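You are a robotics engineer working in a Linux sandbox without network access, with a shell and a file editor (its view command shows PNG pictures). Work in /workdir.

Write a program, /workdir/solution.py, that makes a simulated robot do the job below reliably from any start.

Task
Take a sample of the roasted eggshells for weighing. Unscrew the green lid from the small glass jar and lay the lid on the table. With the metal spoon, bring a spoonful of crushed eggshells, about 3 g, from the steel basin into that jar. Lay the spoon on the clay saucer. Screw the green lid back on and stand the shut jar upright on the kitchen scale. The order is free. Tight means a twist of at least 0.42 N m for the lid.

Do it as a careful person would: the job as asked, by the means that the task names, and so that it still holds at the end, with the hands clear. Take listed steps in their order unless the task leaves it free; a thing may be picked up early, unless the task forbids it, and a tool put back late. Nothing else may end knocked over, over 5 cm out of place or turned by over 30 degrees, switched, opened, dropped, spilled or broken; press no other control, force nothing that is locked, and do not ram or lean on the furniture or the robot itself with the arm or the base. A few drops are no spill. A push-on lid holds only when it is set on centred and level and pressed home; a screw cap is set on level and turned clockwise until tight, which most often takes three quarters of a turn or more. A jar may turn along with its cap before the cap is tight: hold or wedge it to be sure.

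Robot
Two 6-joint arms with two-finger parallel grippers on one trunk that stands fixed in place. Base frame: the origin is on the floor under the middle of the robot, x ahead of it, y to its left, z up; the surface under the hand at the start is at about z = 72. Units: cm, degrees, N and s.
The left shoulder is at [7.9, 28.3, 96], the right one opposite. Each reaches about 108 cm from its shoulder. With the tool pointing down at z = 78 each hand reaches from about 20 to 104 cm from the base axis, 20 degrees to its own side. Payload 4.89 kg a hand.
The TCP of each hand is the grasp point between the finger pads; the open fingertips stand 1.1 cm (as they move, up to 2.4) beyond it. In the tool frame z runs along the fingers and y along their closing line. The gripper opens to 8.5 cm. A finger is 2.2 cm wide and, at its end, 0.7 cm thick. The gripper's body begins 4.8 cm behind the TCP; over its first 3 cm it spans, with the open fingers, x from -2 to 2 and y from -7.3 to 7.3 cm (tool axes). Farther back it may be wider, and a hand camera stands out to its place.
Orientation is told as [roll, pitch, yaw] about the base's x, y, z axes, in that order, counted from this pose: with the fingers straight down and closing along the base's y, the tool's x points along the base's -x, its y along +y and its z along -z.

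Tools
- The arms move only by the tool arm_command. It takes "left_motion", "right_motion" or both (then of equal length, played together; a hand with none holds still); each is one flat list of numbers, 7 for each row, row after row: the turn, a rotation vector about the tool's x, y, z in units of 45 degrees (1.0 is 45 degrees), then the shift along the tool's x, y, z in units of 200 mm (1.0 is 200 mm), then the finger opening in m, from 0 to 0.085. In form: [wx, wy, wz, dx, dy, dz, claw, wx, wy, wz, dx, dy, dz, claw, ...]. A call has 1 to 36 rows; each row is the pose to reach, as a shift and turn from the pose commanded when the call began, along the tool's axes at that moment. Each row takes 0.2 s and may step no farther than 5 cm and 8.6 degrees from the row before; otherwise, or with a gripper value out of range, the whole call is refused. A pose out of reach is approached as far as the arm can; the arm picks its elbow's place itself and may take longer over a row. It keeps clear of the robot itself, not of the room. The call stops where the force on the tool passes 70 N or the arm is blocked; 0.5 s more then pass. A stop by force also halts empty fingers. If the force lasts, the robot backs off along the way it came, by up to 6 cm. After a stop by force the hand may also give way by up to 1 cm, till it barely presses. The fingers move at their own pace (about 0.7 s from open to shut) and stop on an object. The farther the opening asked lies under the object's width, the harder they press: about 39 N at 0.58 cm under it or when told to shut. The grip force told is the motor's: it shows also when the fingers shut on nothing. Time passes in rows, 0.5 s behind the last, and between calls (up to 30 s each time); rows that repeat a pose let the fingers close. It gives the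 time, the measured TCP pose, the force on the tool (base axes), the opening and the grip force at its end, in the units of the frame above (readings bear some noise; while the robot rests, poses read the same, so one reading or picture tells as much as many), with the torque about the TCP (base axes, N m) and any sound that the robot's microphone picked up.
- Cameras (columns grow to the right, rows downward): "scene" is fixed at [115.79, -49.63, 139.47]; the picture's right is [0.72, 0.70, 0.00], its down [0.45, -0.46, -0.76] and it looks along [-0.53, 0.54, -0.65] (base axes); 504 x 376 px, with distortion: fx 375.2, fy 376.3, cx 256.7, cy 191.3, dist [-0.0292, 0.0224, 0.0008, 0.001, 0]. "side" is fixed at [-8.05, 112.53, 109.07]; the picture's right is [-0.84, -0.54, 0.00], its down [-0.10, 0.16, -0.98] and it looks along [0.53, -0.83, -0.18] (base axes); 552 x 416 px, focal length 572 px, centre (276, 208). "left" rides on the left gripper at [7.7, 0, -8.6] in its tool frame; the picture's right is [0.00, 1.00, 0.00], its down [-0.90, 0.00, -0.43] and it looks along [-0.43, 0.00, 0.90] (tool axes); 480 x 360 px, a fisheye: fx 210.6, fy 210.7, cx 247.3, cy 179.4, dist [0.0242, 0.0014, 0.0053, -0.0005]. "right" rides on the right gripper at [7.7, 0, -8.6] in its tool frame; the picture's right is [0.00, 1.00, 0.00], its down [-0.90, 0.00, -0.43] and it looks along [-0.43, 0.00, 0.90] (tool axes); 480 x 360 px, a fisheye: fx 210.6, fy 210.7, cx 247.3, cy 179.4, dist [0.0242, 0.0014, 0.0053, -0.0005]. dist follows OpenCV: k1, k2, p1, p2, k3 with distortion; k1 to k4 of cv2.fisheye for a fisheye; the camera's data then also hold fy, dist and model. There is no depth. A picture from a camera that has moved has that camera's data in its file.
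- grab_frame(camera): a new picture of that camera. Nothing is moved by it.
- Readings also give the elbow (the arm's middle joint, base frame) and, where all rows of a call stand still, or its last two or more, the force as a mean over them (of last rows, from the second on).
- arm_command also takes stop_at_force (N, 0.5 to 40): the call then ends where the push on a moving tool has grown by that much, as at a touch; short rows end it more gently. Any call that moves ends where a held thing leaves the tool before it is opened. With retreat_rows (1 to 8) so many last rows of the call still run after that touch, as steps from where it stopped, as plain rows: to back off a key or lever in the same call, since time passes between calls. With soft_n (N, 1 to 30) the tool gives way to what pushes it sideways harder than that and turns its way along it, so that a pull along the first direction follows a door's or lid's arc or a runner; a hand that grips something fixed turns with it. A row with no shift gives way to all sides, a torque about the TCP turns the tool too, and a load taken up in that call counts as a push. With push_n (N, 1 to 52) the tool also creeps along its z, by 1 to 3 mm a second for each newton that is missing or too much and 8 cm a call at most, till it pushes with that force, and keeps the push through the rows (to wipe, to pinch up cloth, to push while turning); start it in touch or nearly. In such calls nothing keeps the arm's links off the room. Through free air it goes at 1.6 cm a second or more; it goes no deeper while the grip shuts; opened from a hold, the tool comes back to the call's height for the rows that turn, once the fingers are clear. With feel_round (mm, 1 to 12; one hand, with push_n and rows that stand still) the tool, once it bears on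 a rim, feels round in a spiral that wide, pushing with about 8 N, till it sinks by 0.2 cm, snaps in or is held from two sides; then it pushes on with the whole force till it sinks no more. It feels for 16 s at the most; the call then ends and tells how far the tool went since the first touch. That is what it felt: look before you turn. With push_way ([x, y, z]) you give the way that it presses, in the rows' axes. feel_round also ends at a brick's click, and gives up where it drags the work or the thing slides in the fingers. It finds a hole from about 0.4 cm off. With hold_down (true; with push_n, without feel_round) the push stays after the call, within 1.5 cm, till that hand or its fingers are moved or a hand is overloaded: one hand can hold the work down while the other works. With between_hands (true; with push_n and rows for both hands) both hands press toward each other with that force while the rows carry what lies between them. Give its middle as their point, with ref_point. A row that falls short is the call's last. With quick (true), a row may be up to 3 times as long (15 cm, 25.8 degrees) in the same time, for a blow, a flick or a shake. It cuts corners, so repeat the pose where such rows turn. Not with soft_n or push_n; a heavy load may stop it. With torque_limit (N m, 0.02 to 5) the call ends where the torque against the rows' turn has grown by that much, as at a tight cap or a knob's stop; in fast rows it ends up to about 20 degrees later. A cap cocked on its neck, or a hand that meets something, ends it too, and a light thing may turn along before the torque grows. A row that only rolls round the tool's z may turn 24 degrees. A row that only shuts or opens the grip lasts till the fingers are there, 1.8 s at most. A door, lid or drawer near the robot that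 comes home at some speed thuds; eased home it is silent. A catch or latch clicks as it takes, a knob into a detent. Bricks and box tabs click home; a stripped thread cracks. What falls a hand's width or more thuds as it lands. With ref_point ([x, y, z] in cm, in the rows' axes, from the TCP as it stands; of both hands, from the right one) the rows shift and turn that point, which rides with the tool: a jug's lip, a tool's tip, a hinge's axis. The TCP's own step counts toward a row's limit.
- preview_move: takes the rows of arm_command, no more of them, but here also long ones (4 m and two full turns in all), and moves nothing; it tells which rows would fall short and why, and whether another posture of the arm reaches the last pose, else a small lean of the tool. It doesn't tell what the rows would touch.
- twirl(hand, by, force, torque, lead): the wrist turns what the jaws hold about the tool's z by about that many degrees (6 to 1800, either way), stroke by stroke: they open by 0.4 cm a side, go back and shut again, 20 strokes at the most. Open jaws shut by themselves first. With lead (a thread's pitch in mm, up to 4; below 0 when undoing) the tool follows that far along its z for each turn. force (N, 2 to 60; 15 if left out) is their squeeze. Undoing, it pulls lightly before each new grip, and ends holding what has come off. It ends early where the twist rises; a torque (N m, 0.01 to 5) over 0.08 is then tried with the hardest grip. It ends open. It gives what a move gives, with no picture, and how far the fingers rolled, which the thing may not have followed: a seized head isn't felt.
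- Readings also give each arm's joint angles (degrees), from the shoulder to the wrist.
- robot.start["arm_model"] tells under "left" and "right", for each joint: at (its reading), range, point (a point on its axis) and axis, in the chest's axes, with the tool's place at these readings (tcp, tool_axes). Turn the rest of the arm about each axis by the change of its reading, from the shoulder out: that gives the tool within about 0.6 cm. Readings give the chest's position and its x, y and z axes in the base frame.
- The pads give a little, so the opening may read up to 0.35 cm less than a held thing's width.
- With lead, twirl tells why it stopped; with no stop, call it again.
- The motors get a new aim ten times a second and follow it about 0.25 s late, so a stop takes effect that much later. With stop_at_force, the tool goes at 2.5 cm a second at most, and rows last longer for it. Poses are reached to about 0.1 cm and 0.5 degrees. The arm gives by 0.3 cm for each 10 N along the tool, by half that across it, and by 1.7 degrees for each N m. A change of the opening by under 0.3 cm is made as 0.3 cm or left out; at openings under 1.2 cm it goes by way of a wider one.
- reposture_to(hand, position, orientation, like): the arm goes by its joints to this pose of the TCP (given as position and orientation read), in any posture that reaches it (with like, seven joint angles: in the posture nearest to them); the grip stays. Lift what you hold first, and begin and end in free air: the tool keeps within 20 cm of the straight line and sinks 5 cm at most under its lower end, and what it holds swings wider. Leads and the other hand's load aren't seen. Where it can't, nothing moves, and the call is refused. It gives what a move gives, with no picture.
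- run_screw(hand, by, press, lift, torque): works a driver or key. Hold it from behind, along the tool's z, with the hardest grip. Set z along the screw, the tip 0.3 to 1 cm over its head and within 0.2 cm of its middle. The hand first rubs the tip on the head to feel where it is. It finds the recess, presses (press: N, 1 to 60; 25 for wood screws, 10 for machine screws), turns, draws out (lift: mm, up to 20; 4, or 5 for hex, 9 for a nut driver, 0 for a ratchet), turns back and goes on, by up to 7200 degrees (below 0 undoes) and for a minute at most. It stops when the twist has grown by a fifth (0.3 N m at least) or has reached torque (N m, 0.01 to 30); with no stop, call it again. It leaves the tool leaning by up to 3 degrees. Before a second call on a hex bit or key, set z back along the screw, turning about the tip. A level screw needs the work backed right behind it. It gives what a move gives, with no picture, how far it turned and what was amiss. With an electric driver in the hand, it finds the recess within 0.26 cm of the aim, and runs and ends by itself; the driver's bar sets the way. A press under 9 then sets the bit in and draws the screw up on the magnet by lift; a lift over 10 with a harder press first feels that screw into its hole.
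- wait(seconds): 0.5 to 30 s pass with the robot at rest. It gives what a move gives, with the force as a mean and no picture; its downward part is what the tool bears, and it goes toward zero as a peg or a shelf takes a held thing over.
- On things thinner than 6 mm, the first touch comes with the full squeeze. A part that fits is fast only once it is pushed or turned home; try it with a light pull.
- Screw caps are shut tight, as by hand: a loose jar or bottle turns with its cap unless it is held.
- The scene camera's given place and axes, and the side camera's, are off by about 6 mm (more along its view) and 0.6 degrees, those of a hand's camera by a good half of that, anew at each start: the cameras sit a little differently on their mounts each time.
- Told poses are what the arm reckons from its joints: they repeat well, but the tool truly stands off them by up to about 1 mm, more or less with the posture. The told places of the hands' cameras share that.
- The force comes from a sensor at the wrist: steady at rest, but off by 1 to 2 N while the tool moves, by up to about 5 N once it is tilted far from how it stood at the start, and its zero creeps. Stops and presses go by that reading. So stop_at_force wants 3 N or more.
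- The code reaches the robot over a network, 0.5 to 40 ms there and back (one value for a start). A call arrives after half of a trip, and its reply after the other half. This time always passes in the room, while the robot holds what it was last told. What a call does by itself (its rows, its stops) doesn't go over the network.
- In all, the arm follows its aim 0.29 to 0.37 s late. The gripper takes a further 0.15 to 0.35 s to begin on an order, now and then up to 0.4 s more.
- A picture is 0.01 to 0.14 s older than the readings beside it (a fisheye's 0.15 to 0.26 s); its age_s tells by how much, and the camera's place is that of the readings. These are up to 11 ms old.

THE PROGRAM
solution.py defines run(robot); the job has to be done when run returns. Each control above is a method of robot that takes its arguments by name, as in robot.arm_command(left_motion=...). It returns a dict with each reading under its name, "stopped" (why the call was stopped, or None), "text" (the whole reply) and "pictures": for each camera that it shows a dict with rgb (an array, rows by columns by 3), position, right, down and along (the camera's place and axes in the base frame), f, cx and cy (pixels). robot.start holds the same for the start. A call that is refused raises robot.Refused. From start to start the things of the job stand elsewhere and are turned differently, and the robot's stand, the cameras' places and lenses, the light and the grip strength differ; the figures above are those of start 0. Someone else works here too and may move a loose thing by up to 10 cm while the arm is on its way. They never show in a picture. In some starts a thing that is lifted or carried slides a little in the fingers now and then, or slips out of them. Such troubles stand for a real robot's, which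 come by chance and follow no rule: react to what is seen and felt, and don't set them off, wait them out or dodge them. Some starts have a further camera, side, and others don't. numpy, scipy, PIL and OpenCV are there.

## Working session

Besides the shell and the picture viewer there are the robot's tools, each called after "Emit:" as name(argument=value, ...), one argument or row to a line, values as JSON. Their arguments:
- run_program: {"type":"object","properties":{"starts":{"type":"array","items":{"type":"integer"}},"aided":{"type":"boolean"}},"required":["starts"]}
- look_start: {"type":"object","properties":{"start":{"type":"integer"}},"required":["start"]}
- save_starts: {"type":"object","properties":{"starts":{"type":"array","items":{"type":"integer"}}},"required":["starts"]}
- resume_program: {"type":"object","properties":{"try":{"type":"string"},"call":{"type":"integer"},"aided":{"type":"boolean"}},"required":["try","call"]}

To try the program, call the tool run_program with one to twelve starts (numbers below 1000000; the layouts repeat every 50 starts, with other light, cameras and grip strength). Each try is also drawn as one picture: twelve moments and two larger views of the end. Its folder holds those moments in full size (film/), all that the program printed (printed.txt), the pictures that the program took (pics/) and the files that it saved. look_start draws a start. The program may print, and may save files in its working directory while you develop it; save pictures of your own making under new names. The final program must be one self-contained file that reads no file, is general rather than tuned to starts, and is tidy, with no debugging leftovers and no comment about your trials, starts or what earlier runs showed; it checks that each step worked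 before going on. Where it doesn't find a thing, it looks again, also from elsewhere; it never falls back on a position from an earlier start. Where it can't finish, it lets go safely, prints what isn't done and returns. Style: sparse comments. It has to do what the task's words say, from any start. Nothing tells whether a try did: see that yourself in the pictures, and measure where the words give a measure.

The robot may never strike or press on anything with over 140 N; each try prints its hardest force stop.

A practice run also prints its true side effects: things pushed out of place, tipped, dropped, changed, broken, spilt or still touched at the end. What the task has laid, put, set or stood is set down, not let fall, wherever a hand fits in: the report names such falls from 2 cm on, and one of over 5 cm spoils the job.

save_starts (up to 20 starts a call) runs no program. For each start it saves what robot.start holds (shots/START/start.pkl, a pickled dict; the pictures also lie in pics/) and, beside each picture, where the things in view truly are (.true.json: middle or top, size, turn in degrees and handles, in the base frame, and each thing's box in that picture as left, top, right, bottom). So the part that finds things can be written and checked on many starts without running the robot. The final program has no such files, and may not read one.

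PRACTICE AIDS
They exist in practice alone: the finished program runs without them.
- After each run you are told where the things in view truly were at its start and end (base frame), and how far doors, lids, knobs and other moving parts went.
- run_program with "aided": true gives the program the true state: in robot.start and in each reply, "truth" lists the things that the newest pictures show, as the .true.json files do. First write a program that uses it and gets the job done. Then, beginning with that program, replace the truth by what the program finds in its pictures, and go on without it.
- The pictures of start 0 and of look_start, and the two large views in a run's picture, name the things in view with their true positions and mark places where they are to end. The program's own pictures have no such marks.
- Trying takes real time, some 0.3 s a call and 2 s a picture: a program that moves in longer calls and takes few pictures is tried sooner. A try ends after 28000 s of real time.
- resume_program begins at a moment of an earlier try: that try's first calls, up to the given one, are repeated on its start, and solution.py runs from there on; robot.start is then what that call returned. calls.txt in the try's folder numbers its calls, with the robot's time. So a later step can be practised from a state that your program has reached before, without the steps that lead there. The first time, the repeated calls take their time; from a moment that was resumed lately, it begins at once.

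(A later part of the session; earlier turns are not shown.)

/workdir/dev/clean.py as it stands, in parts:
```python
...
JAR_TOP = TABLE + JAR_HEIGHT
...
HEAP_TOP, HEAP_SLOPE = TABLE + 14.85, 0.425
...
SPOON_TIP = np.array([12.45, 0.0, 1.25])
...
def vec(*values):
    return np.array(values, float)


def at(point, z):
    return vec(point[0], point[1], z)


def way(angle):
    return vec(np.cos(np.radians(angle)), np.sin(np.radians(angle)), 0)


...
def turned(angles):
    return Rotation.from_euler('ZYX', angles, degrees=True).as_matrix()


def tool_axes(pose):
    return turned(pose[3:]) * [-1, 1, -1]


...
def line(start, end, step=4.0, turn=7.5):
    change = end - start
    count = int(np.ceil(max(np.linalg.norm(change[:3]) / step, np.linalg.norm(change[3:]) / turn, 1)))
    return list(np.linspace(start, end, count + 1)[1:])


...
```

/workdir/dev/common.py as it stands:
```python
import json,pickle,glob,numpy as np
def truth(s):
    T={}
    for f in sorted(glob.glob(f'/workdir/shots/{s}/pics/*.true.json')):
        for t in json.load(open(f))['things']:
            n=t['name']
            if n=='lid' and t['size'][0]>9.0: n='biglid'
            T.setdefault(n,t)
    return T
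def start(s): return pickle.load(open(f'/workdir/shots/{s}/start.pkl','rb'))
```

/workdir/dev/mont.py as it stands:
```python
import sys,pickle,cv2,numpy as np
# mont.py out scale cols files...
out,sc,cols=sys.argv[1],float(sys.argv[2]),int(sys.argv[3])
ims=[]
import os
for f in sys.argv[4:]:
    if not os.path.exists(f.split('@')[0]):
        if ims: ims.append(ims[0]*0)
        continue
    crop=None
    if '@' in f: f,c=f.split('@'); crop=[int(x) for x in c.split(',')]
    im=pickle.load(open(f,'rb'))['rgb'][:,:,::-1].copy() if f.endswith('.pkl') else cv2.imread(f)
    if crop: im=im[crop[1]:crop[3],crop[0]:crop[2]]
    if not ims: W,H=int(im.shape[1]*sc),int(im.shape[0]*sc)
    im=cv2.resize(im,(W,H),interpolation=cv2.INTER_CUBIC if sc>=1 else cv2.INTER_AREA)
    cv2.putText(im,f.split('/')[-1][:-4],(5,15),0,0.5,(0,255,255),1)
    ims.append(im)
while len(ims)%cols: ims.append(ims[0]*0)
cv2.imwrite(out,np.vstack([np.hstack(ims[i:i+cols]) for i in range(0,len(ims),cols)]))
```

View /workdir/dev/m2.png

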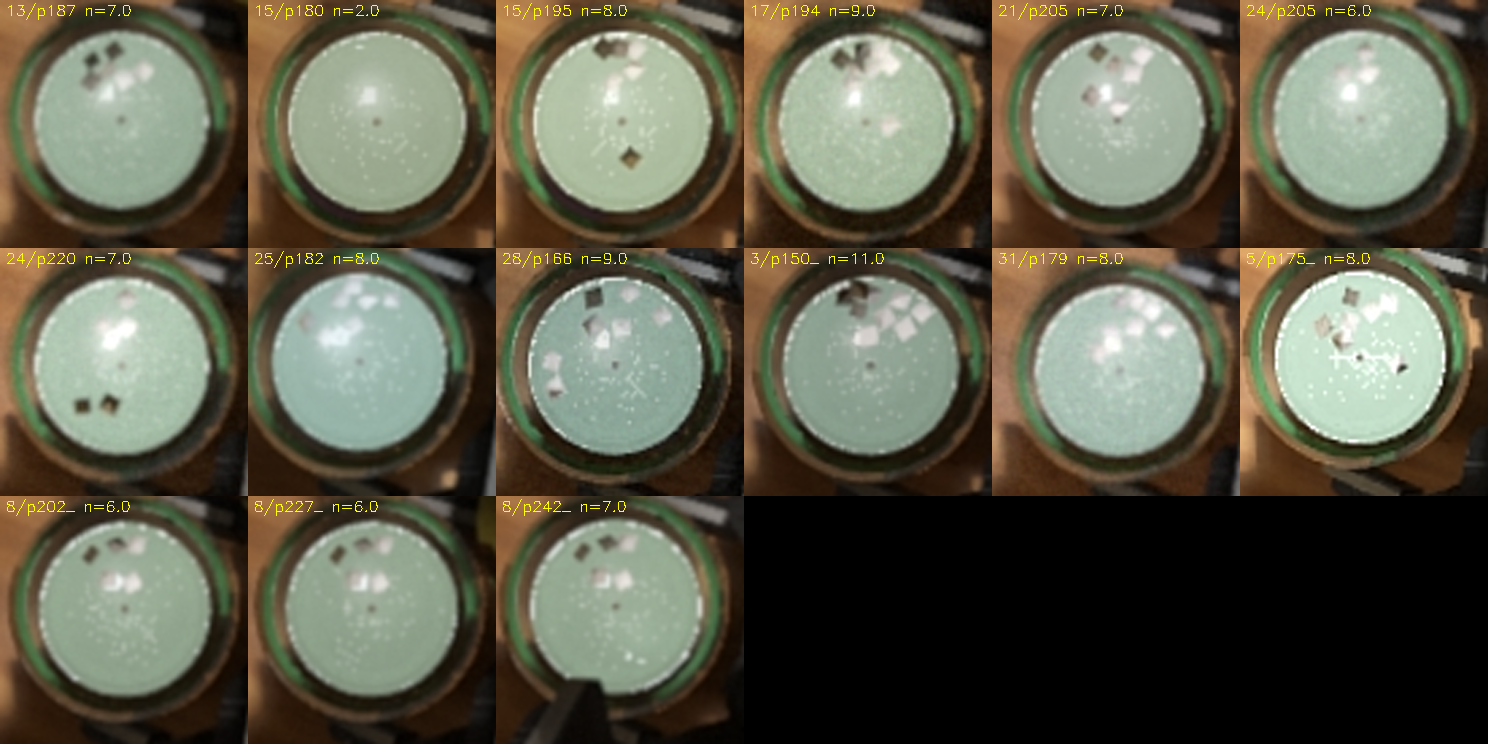

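View /workdir/dev/m.png

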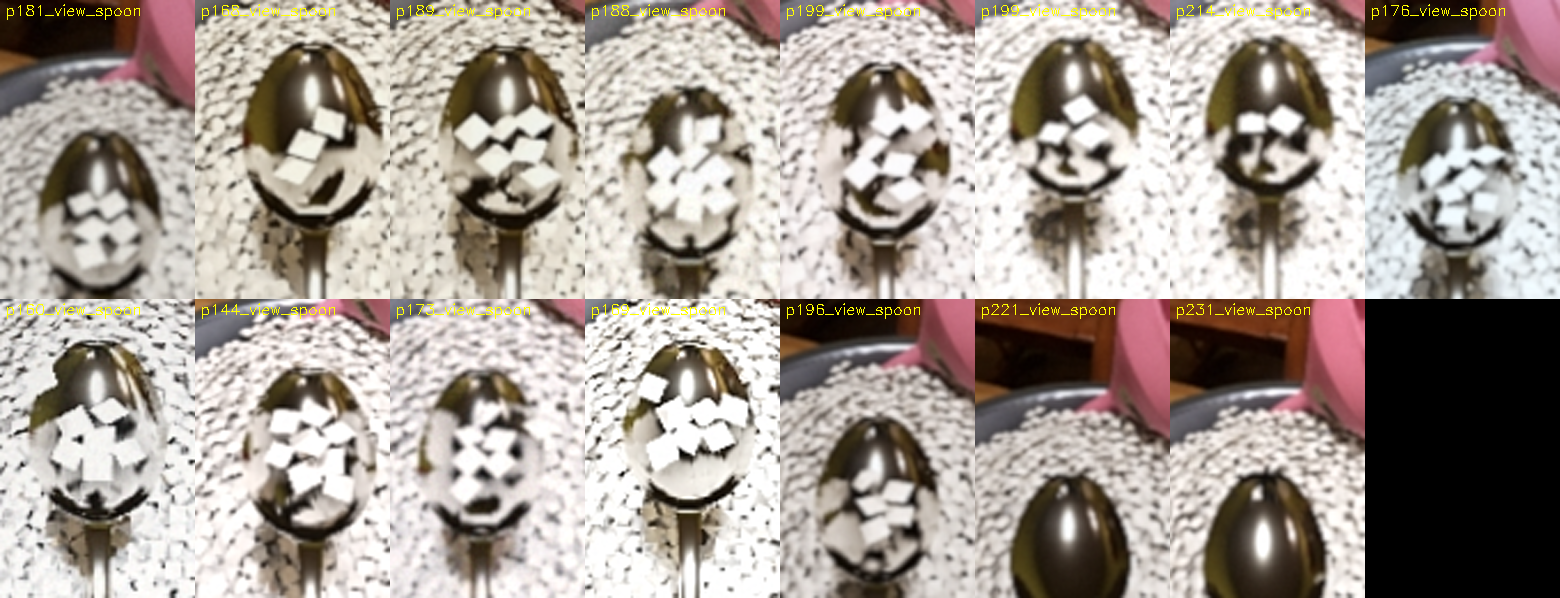

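```bash
cd /workdir/dev; ./lg 014_start15 292 358 | cut -c1-150 | sed -E 's/ [0-9.]+ !! \[/ /'; echo; ./lg 014_start25 277 286 | cut -c1-170; echo;  ./lg 014_start28 203 212 | cut -c1-170; ./lg 014_start21 358 372 | cut -c1-220 | head -8
```

```text
 FIND lid None TRUE [43.3 8.1 72.7] yaw 66.0 tilt 0
294 feel_neck t 428.6 l [58.72 12.23 86.11] [0.1 -0.1 -135.2] F [-0.6 -0.4 0.0] Tz 0.01 w 8.53 0.1
295 feel_neck t 429.5 l [58.71 12.23 86.12] [0.1 -0.1 -135.2] F [-0.6 -0.3 -0.4] Tz 0.02 w 8.53 0.0
296 feel_neck t 431.1 l [58.69 12.24 83.72] [0.1 -0.1 -135.2] F [-0.3 0.1 0.1] Tz 0.02 w 8.53 0.1
298 feel_neck t 434.2 l [58.69 12.25 83.74] [0.1 0.0 -135.2] F [0.1 -0.4 -0.1] Tz -0.09 w 6.51 40.5
300 feel_neck t 436.6 l [58.69 12.25 83.73] [0.1 -0.1 -135.2] F [-0.3 -0.1 0.0] Tz 0.02 w 8.53 0.1
301 feel_neck t 438.2 l [58.67 12.25 83.72] [0.2 -0.1 -45.2] F [-0.5 0.0 0.0] Tz 0.02 w 8.53 0.0
302 feel_neck t 439.1 l [58.67 12.25 83.72] [0.2 -0.1 -45.4] F [-0.3 0.2 0.0] Tz 0.02 w 8.53 0.1
304 feel_neck t 442.3 l [58.73 12.31 83.74] [0.4 0.1 -45.2] F [2.5 0.9 -0.1] Tz 0.06 w 6.51 40.9
306 feel_neck t 444.2 l [58.76 12.31 83.74] [0.3 0.2 -45.1] F [0.2 1.2 2.7] Tz 0.02 w 6.51 40.9
308 feel_neck t 446.9 l [58.75 12.31 83.74] [0.4 0.1 -45.1] F [-0.5 0.3 -0.2] Tz 0.01 w 8.53 0.0
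309 hover_over_lid t 450.4 l [43.27 8.14 78.02] [-0.1 0.1 15.2] F [-0.8 0.0 -0.2] Tz 0.02 w 8.53 0.1
 FIND lid [43.21 8. 73.5 ] yaw 0.0 score 0.59 z 73.60 TRUE [43.3 8.1 72.7] yaw 66.0 tilt 0 ERR [-0.09 -0.1 ]
312 set_lid_on t 453.4 l [43.11 7.93 76.49] [0.0 0.0 60.0] F [-0.2 0.2 0.1] Tz 0.01 w 8.53 0.0
313 set_lid_on t 455.2 l [43.09 7.94 73.8] [0.0 0.1 59.9] F [-0.4 0.1 0.0] Tz 0.01 w 8.53 0.2
314 set_lid_on t 457.3 l [43.08 7.94 73.81] [0.0 0.0 59.9] F [-0.4 0.0 0.1] Tz 0.01 w 7.12 40.2
315 set_lid_on t 458.6 l [43.08 7.94 73.81] [0.0 0.1 59.9] F [-0.7 -0.1 -0.3] Tz 0.02 w 8.48 0.1
316 set_lid_on t 460.2 l [43.12 7.96 73.8] [-0.1 0.1 -30.1] F [-0.6 0.5 -0.2] Tz 0.02 w 8.48 0.1
317 set_lid_on t 462.2 l [43.11 7.96 73.81] [0.0 0.1 -30.0] F [-0.7 0.5 0.0] Tz 0.01 w 7.12 40.3
318 set_lid_on t 465.2 l [58.68 12.3 85.14] [0.0 -0.2 -45.2] F [-0.7 -0.2 -0.5] Tz 0.03 w 7.12 40.6
320 set_lid_on t 468.7 l [58.7 12.28 84.6] [0.1 -0.2 -45.2] F [-0.7 -0.2 0.7] Tz 0.01 w 7.12 TOUCH]
321 set_lid_on t 469.9 l [58.72 12.28 84.56] [0.0 -0.2 -45.2] F [0.0 -0.2 -0.7] Tz 0.01 w 7.12 TOUCH]
322 set_lid_on t 488.1 l [58.78 12.23 83.73] [0.2 0.1 -44.5] F [1.0 0.9 3.7] Tz -0.03 w 7.12 'the left tool went since the first touch: [0.02
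323 lift_lid t 489.4 l [58.71 12.29 83.74] [0.3 0.1 -44.5] F [3.3 1.4 -2.7] Tz 0.01 w 7.12 40.8
325 lift_lid t 491.3 l [58.74 12.28 83.73] [0.3 0.1 -44.5] F [1.8 0.9 3.4] Tz -0.03 w 7.12 40.9
326 set_lid_on t 493.0 l [58.75 12.28 83.73] [0.4 0.1 -44.5] F [-0.7 -0.1 -0.2] Tz 0.01 w 8.53 0.1
327 screw_tight t 493.9 l [58.67 12.27 83.56] [-0.3 0.0 -45.0] F [-0.5 0.2 -0.4] Tz 0.02 w 8.53 0.1
328 screw_tight t 494.8 l [58.66 12.39 83.26] [-0.4 0.0 -45.0] F [-0.5 -0.1 -0.5] Tz 0.01 w 8.53 0.1
329 screw_tight t 496.7 l [58.68 12.41 83.29] [-0.2 0.1 -45.0] F [-0.4 0.5 -0.1] Tz 0.0 w 7.12 40.2
330 screw_tight t 501.0 l [58.77 12.43 83.2] [-0.1 0.1 -134.7] F [2.9 2.2 0.0] Tz 0.03 w 7.12 40.8
331 screw_tight t 502.2 l [58.69 12.41 83.2] [-0.2 -0.2 -134.8] F [-0.7 0.3 -0.2] Tz 0.01 w 8.53 0.1
332 screw_tight t 503.9 l [58.7 12.41 83.2] [-0.1 -0.2 -44.9] F [-0.5 -0.1 -0.4] Tz 0.01 w 8.53 0.0
333 screw_tight t 504.8 l [58.68 12.4 83.29] [-0.1 -0.2 -45.1] F [-0.5 0.0 -0.5] Tz 0.01 w 8.53 0.1
334 screw_tight t 506.9 l [58.7 12.39 83.32] [-0.2 0.0 -45.1] F [-2.8 0.6 4.2] Tz -0.04 w 7.12 40.7
335 screw_tight t 511.2 l [58.85 12.4 83.24] [0.0 0.0 -134.8] F [3.3 0.7 1.2] Tz 0.08 w 7.12 40.1
336 screw_tight t 512.6 l [58.72 12.4 83.2] [0.0 -0.1 -134.9] F [-0.2 -0.1 -0.4] Tz 0.0 w 8.53 0.0
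337 screw_tight t 514.3 l [58.73 12.42 83.2] [-0.3 -0.1 -44.9] F [-0.5 -0.1 -0.1] Tz 0.02 w 8.53 0.1
338 screw_tight t 515.2 l [58.72 12.38 83.3] [-0.2 -0.1 -45.0] F [-0.4 -0.1 -0.5] Tz 0.0 w 8.53 0.1
339 screw_tight t 517.1 l [58.73 12.38 83.32] [-0.3 -0.1 -45.0] F [-0.6 -0.4 1.9] Tz 0.0 w 7.12 40.4
340 screw_tight t 521.0 l [58.75 12.4 83.26] [-0.1 0.1 -119.6] F [0.0 1.6 0.1] Tz -0.46 w 7.12 TORQUE]
341 screw_tight t 521.8 l [58.79 12.4 83.28] [-0.1 0.0 -120.9] F [0.0 -0.1 -0.5] Tz 0.29 w 7.12 40.8
342 screw_tight t 522.7 l [58.81 12.4 83.28] [0.0 0.0 -123.6] F [-0.2 -0.5 -0.2] Tz 0.53 w 7.12 40.1
343 screw_tight t 523.6 l [58.82 12.39 83.27] [0.0 0.0 -126.1] F [-0.1 -0.3 0.0] Tz 0.61 w 7.12 40.7
344 screw_tight t 524.5 l [58.84 12.4 83.27] [0.0 0.1 -129.1] F [-0.1 -0.2 0.7] Tz 0.63 w 7.12 40.3
345 screw_tight t 525.4 l [58.81 12.39 83.27] [0.1 0.2 -132.0] F [2.1 -0.3 -0.4] Tz 0.79 w 7.12 40.5
346 screw_tight t 526.2 l [58.82 12.39 83.27] [0.0 0.2 -131.5] F [0.8 0.2 -0.2] Tz 0.56 w 7.12 40.6
347 screw_tight t 527.5 l [58.82 12.39 83.27] [0.0 0.2 -132.5] F [-0.6 0.0 -0.2] Tz 0.0 w 8.48 0.0
348 shut_jar t 528.6 l [58.72 12.37 87.59] [0.0 0.2 -132.5] F [-0.6 0.6 -0.4] Tz 0.0 w 8.48 0.0
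 FIND lid [58.84 12.22 83.1 ] yaw 0.0 score 0.49 z 83.12 TRUE [58.7 12.3 82.4] yaw 147.0 tilt 0 ERR [ 0.14 -0.08]
351 weigh_jar t 532.4 l [50.44 40.22 97.89] [0.1 -0.2 -90.0] F [0.2 0.4 -0.4] Tz 0.0 w 8.48 0.1
352 let_go_of_jar t 533.5 r [58.67 11.23 77.69] [0.2 -59.8 89.3] F [0.4 -1.6 3.5] Tz 0.07 w 8.53 0.0
353 let_go_of_jar t 535.4 r [58.63 7.73 77.71] [0.2 -59.9 89.3] F [1.1 -1.4 2.9] Tz 0.16 w 8.53 0.1
354 let_go_of_jar t 536.5 r [58.65 7.75 82.19] [0.3 -59.8 89.2] F [0.1 -1.5 2.8] Tz 0.02 w 8.53 0.0
355 let_go_of_jar t 537.9 r [58.56 -0.25 94.21] [0.2 -59.9 89.2] F [2.6 -1.6 2.8] Tz 0.34 w 8.53 0.0
356 hover_over_lid t 542.0 r [58.5 12.41 87.78] [-0.2 0.2 -0.3] F [-0.7 -0.5 0.1] Tz 0.01 w 8.53 0.1
 FIND lid [58.28 12.19 83.1 ] yaw 0.0 score 0.51 z 82.14 TRUE [58.8 12.3 82.4] yaw 147.0 tilt 0 ERR [-0.52 -0.11]

277 free_hands t 403.1 l [39.33 20.07 88.07] [0.0 0.1 15.0] F [-0.1 0.0 -0.4] Tz -0.03 w 8.53 0.0
278 lid_on_jar t 408.2 l [54.83 24.26 87.62] [0.2 0.0 -134.8] F [-0.8 0.6 -0.3] Tz 0.0 w 8.53 0.0
 FIND lid [55.52 24.58 83.1 ] yaw 0.0 score 0.31 z 81.78 TRUE [39.3 20. 72.7] yaw -72.0 tilt 0 ERR [16.22 4.58]
281 unscrew t 410.1 l [55.49 24.53 86.07] [0.2 -0.1 -134.8] F [-0.7 0.5 0.7] Tz 0.0 w 8.53 0.1
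282 unscrew t 411.9 l [55.51 24.52 83.2] [0.2 0.0 -134.8] F [-0.5 0.0 0.3] Tz 0.0 w 8.53 0.1
284 unscrew t 414.8 l [55.44 24.6 83.21] [-0.2 -0.1 -134.8] F [-2.5 2.6 0.6] Tz -0.09 w 6.52 30.7
Trying to screw the lid on: the fingers missed the screwed lid.
286 free_hands t 417.0 l [55.5 24.54 83.22] [-0.2 -0.1 -134.8] F [-1.0 0.5 0.2] Tz -0.02 w 8.08 0.0

203 set_lid_on t 285.8 l [37.88 12.56 73.82] [0.1 0.1 60.9] F [0.1 -0.2 0.8] Tz 0.01 w 8.5 0.1
204 set_lid_on t 287.5 l [37.91 12.55 73.83] [0.1 0.1 -29.1] F [-0.1 -0.4 0.3] Tz 0.0 w 8.5 0.0
205 set_lid_on t 289.5 l [37.91 12.55 73.77] [0.0 0.1 -29.1] F [-0.1 -0.1 0.4] Tz -0.01 w 7.17 35.8
206 set_lid_on t 292.6 l [53.12 16.96 85.13] [0.0 0.0 -44.9] F [-0.5 -0.7 0.7] Tz 0.0 w 7.17 35.5
208 set_lid_on t 297.7 l [53.13 16.93 83.71] [-0.1 0.0 -44.9] F [-0.8 0.0 1.7] Tz 0.0 w 7.17 35.3 !! [TOUCH]
209 lift_lid t 299.0 l [53.15 16.92 84.11] [0.0 0.0 -44.9] F [-0.5 0.3 0.4] Tz 0.01 w 7.17 35.3
211 lift_lid t 301.1 l [53.15 16.9 84.54] [0.0 0.0 -44.9] F [-0.5 -0.3 0.4] Tz -0.01 w 7.17 35.9
 FIND lid [41.9 18.56 73.5 ] yaw 0.0 score 0.56 z 73.69 TRUE [41.9 18.8 72.7] yaw 97.0 tilt 0 ERR [-0. -0.24]
360 set_lid_on t 514.0 l [41.97 18.51 76.51] [0.3 -0.2 40.1] F [0.4 0.2 0.7] Tz 0.03 w 8.53 0.0
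361 set_lid_on t 515.7 l [41.98 18.54 73.81] [0.3 -0.2 40.0] F [-0.1 -0.5 0.5] Tz 0.02 w 8.53 0.0
362 set_lid_on t 517.9 l [41.97 18.54 73.81] [0.3 -0.2 40.0] F [0.1 -0.4 0.3] Tz 0.03 w 7.09 33.7
363 set_lid_on t 519.2 l [41.97 18.54 73.81] [0.3 -0.2 40.0] F [0.0 -0.3 0.4] Tz 0.02 w 8.53 0.1
364 set_lid_on t 521.0 l [41.99 18.56 73.81] [0.3 0.1 -49.9] F [0.4 0.2 0.1] Tz 0.03 w 8.53 0.0
365 set_lid_on t 523.0 l [41.99 18.56 73.83] [0.3 0.1 -50.0] F [0.0 -0.1 0.2] Tz 0.02 w 7.13 34.0
366 set_lid_on t 526.1 l [58.46 17.53 85.22] [-0.1 -0.1 -44.9] F [-0.1 -0.3 0.2] Tz 0.03 w 7.13 34.0
```

```bash
cd /workdir/dev; cat > ik.py <<'E'
from clean import *
from common import start
from scipy.optimize import least_squares
np.set_printoptions(precision=1,suppress=True,linewidth=200)
M=start(0)['arm_model']
def fk(h,q):
    m=M[h]; R=np.eye(3); t=np.zeros(3)
    for a,p,ax,qq in zip(m['at'],m['point'],m['axis'],q):
        r=Rotation.from_rotvec(np.array(ax,float)*np.radians(qq-a)).as_matrix(); p=np.array(p,float)
        t=t+R@(p-r@p); R=R@r
    A=np.array(m['tool_axes'],float)
    return R@m['tcp']+t+[0,0,96],R@A.T
def ik(h,path,q=None):
    q=np.array(M[h]['at'],float) if q is None else q; out=[]
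    lo,hi=np.array(M[h]['range']).T; hi=hi+1e-6
    for pose in path:
        def f(q):
            p,R=fk(h,q); return np.r_[p-pose[:3],20*Rotation.from_matrix(R.T@tool_axes(pose)).as_rotvec()]
        r=least_squares(f,np.clip(q,lo,hi),bounds=(lo,hi)); q=r.x; out.append((q,np.linalg.norm(r.fun)))
    return out
def sp(point,heading,dip,lean=30):
    pose=vec(0,0,0,heading-180,lean-dip,0); off=vec(0,0,-2.75)@tool_axes(vec(0,0,0,0,30,0))
    pose[:3]=point-turned([heading,dip,0])@SPOON_TIP-tool_axes(pose)@off; return pose
if __name__=='__main__':
  for B in ((80,25),(85,25),(85,30),(75,35)):
    B=vec(*B,72); oh=at(B,HEAP_TOP+6.5)-7*way(15)
    q=ik('left',line(vec(70.75,37.7,102.3,0,0,0),sp(oh,30,0),8,20))[-1][0]
    for name,tip,dip in (('old tip',at(oh,HEAP_TOP)-3*way(30),92),('tip r12 z83.5',at(B,83.5)-12*way(20),88),('tip r12 78',at(B,83.5)-12*way(20),78),('tip r10 70',at(B,84)-10*way(20),70),('pour',at(B,JAR_TOP-3.3)-24.9*way(31),95),('pour88',at(B,JAR_TOP-3.3)-24.9*way(31),88),('out',at(B,JAR_TOP+4)-24.9*way(31),85),('scoop',at(B,87)-7*way(0),35)):
        print(B[:2],name,*[(lambda r:'  elbow %.0f err %.2f j7 %.0f'%(r[0][3],r[1],r[0][6]))(ik('left',line(sp(oh,30,0),sp(tip,30,dip,lean),8,20),q)[-1]) for lean in (30,20)])
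E
python3 ik.py; grep -h -A1 -E "(lid_on_jar|open_jar|shut_jar) PIC" ../runs/01[14]*/printed.txt | grep "FIND lid \[" | sed -E 's/.*score ([0-9.]+) z ([0-9.]+).*/\1 \2/' | sort | tr '\n' ';'; python3 mont.py m.png 1 3 ../runs/014_start15/p4{17,20}_end.pkl ../runs/014_start{24/p432,8/p460,3/p363,17/p414}_end.pkl
```

```text
[80. 25.] old tip   elbow 13 err 0.87 j7 -166   elbow 10 err 2.16 j7 -170
[80. 25.] tip r12 z83.5   elbow 34 err 0.00 j7 -164   elbow 22 err 0.13 j7 -169
[80. 25.] tip r12 78   elbow 51 err 0.00 j7 -159   elbow 42 err 0.00 j7 -164
[80. 25.] tip r10 70   elbow 57 err 0.00 j7 -156   elbow 48 err 0.00 j7 -160
[80. 25.] pour   elbow 58 err 0.00 j7 -165   elbow 51 err 0.01 j7 -171
[80. 25.] pour88   elbow 65 err 0.00 j7 -160   elbow 59 err 0.00 j7 -166
[80. 25.] out   elbow 63 err 0.00 j7 -158   elbow 57 err 0.00 j7 -164
[80. 25.] scoop   elbow 90 err 0.00 j7 -143   elbow 83 err 0.00 j7 -147
[85. 25.] old tip   elbow 9 err 3.88 j7 -164   elbow 2 err 5.27 j7 -168
[85. 25.] tip r12 z83.5   elbow 13 err 1.14 j7 -164   elbow 11 err 2.66 j7 -167
[85. 25.] tip r12 78   elbow 32 err 0.02 j7 -159   elbow 19 err 0.36 j7 -164
[85. 25.] tip r10 70   elbow 40 err 0.00 j7 -156   elbow 28 err 0.08 j7 -160
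[85. 25.] pour   elbow 42 err 0.00 j7 -165   elbow 32 err 0.04 j7 -171
[85. 25.] pour88   elbow 52 err 0.00 j7 -160   elbow 44 err 0.00 j7 -166
[85. 25.] out   elbow 49 err 0.00 j7 -158   elbow 41 err 0.00 j7 -164
[85. 25.] scoop   elbow 80 err 0.00 j7 -144   elbow 73 err 0.00 j7 -147
[85. 30.] old tip   elbow 8 err 3.78 j7 -166   elbow 6 err 5.32 j7 -169
[85. 30.] tip r12 z83.5   elbow 13 err 0.95 j7 -166   elbow 9 err 2.45 j7 -169
[85. 30.] tip r12 78   elbow 34 err 0.01 j7 -162   elbow 20 err 0.22 j7 -166
[85. 30.] tip r10 70   elbow 43 err 0.00 j7 -159   elbow 30 err 0.04 j7 -163
[85. 30.] pour   elbow 45 err 0.00 j7 -167   elbow 36 err 0.02 j7 -172
[85. 30.] pour88   elbow 54 err 0.00 j7 -163   elbow 47 err 0.00 j7 -168
[85. 30.] out   elbow 52 err 0.00 j7 -161   elbow 45 err 0.00 j7 -166
[85. 30.] scoop   elbow 83 err 0.00 j7 -148   elbow 75 err 0.00 j7 -151
[75. 35.] old tip   elbow 37 err 0.00 j7 -171   elbow 28 err 0.04 j7 -174
[75. 35.] tip r12 z83.5   elbow 54 err 0.00 j7 -169   elbow 46 err 0.00 j7 -172
[75. 35.] tip r12 78   elbow 67 err 0.00 j7 -165   elbow 60 err 0.00 j7 -169
[75. 35.] tip r10 70   elbow 71 err 0.00 j7 -162   elbow 64 err 0.00 j7 -166
[75. 35.] pour   elbow 74 err 0.00 j7 -169   elbow 69 err 0.01 j7 -173
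[75. 35.] pour88   elbow 81 err 0.00 j7 -165   elbow 76 err 0.00 j7 -170
[75. 35.] out   elbow 78 err 0.00 j7 -164   elbow 73 err 0.00 j7 -168
[75. 35.] scoop   elbow 102 err 0.00 j7 -153   elbow 96 err 0.00 j7 -156
0.31 81.78;0.40 83.27;0.47 83.15;0.47 83.20;0.48 83.23;0.48 83.25;0.48 83.30;0.49 83.12;0.49 83.15;0.49 83.30;0.49 83.31;0.49 83.33;0.49 83.37;0.50 83.14;0.50 83.19;0.50 83.20;0.50 83.21;0.50 83.30;0.50 83.35;0.50 83.40;0.51 83.10;0.51 83.18;
```

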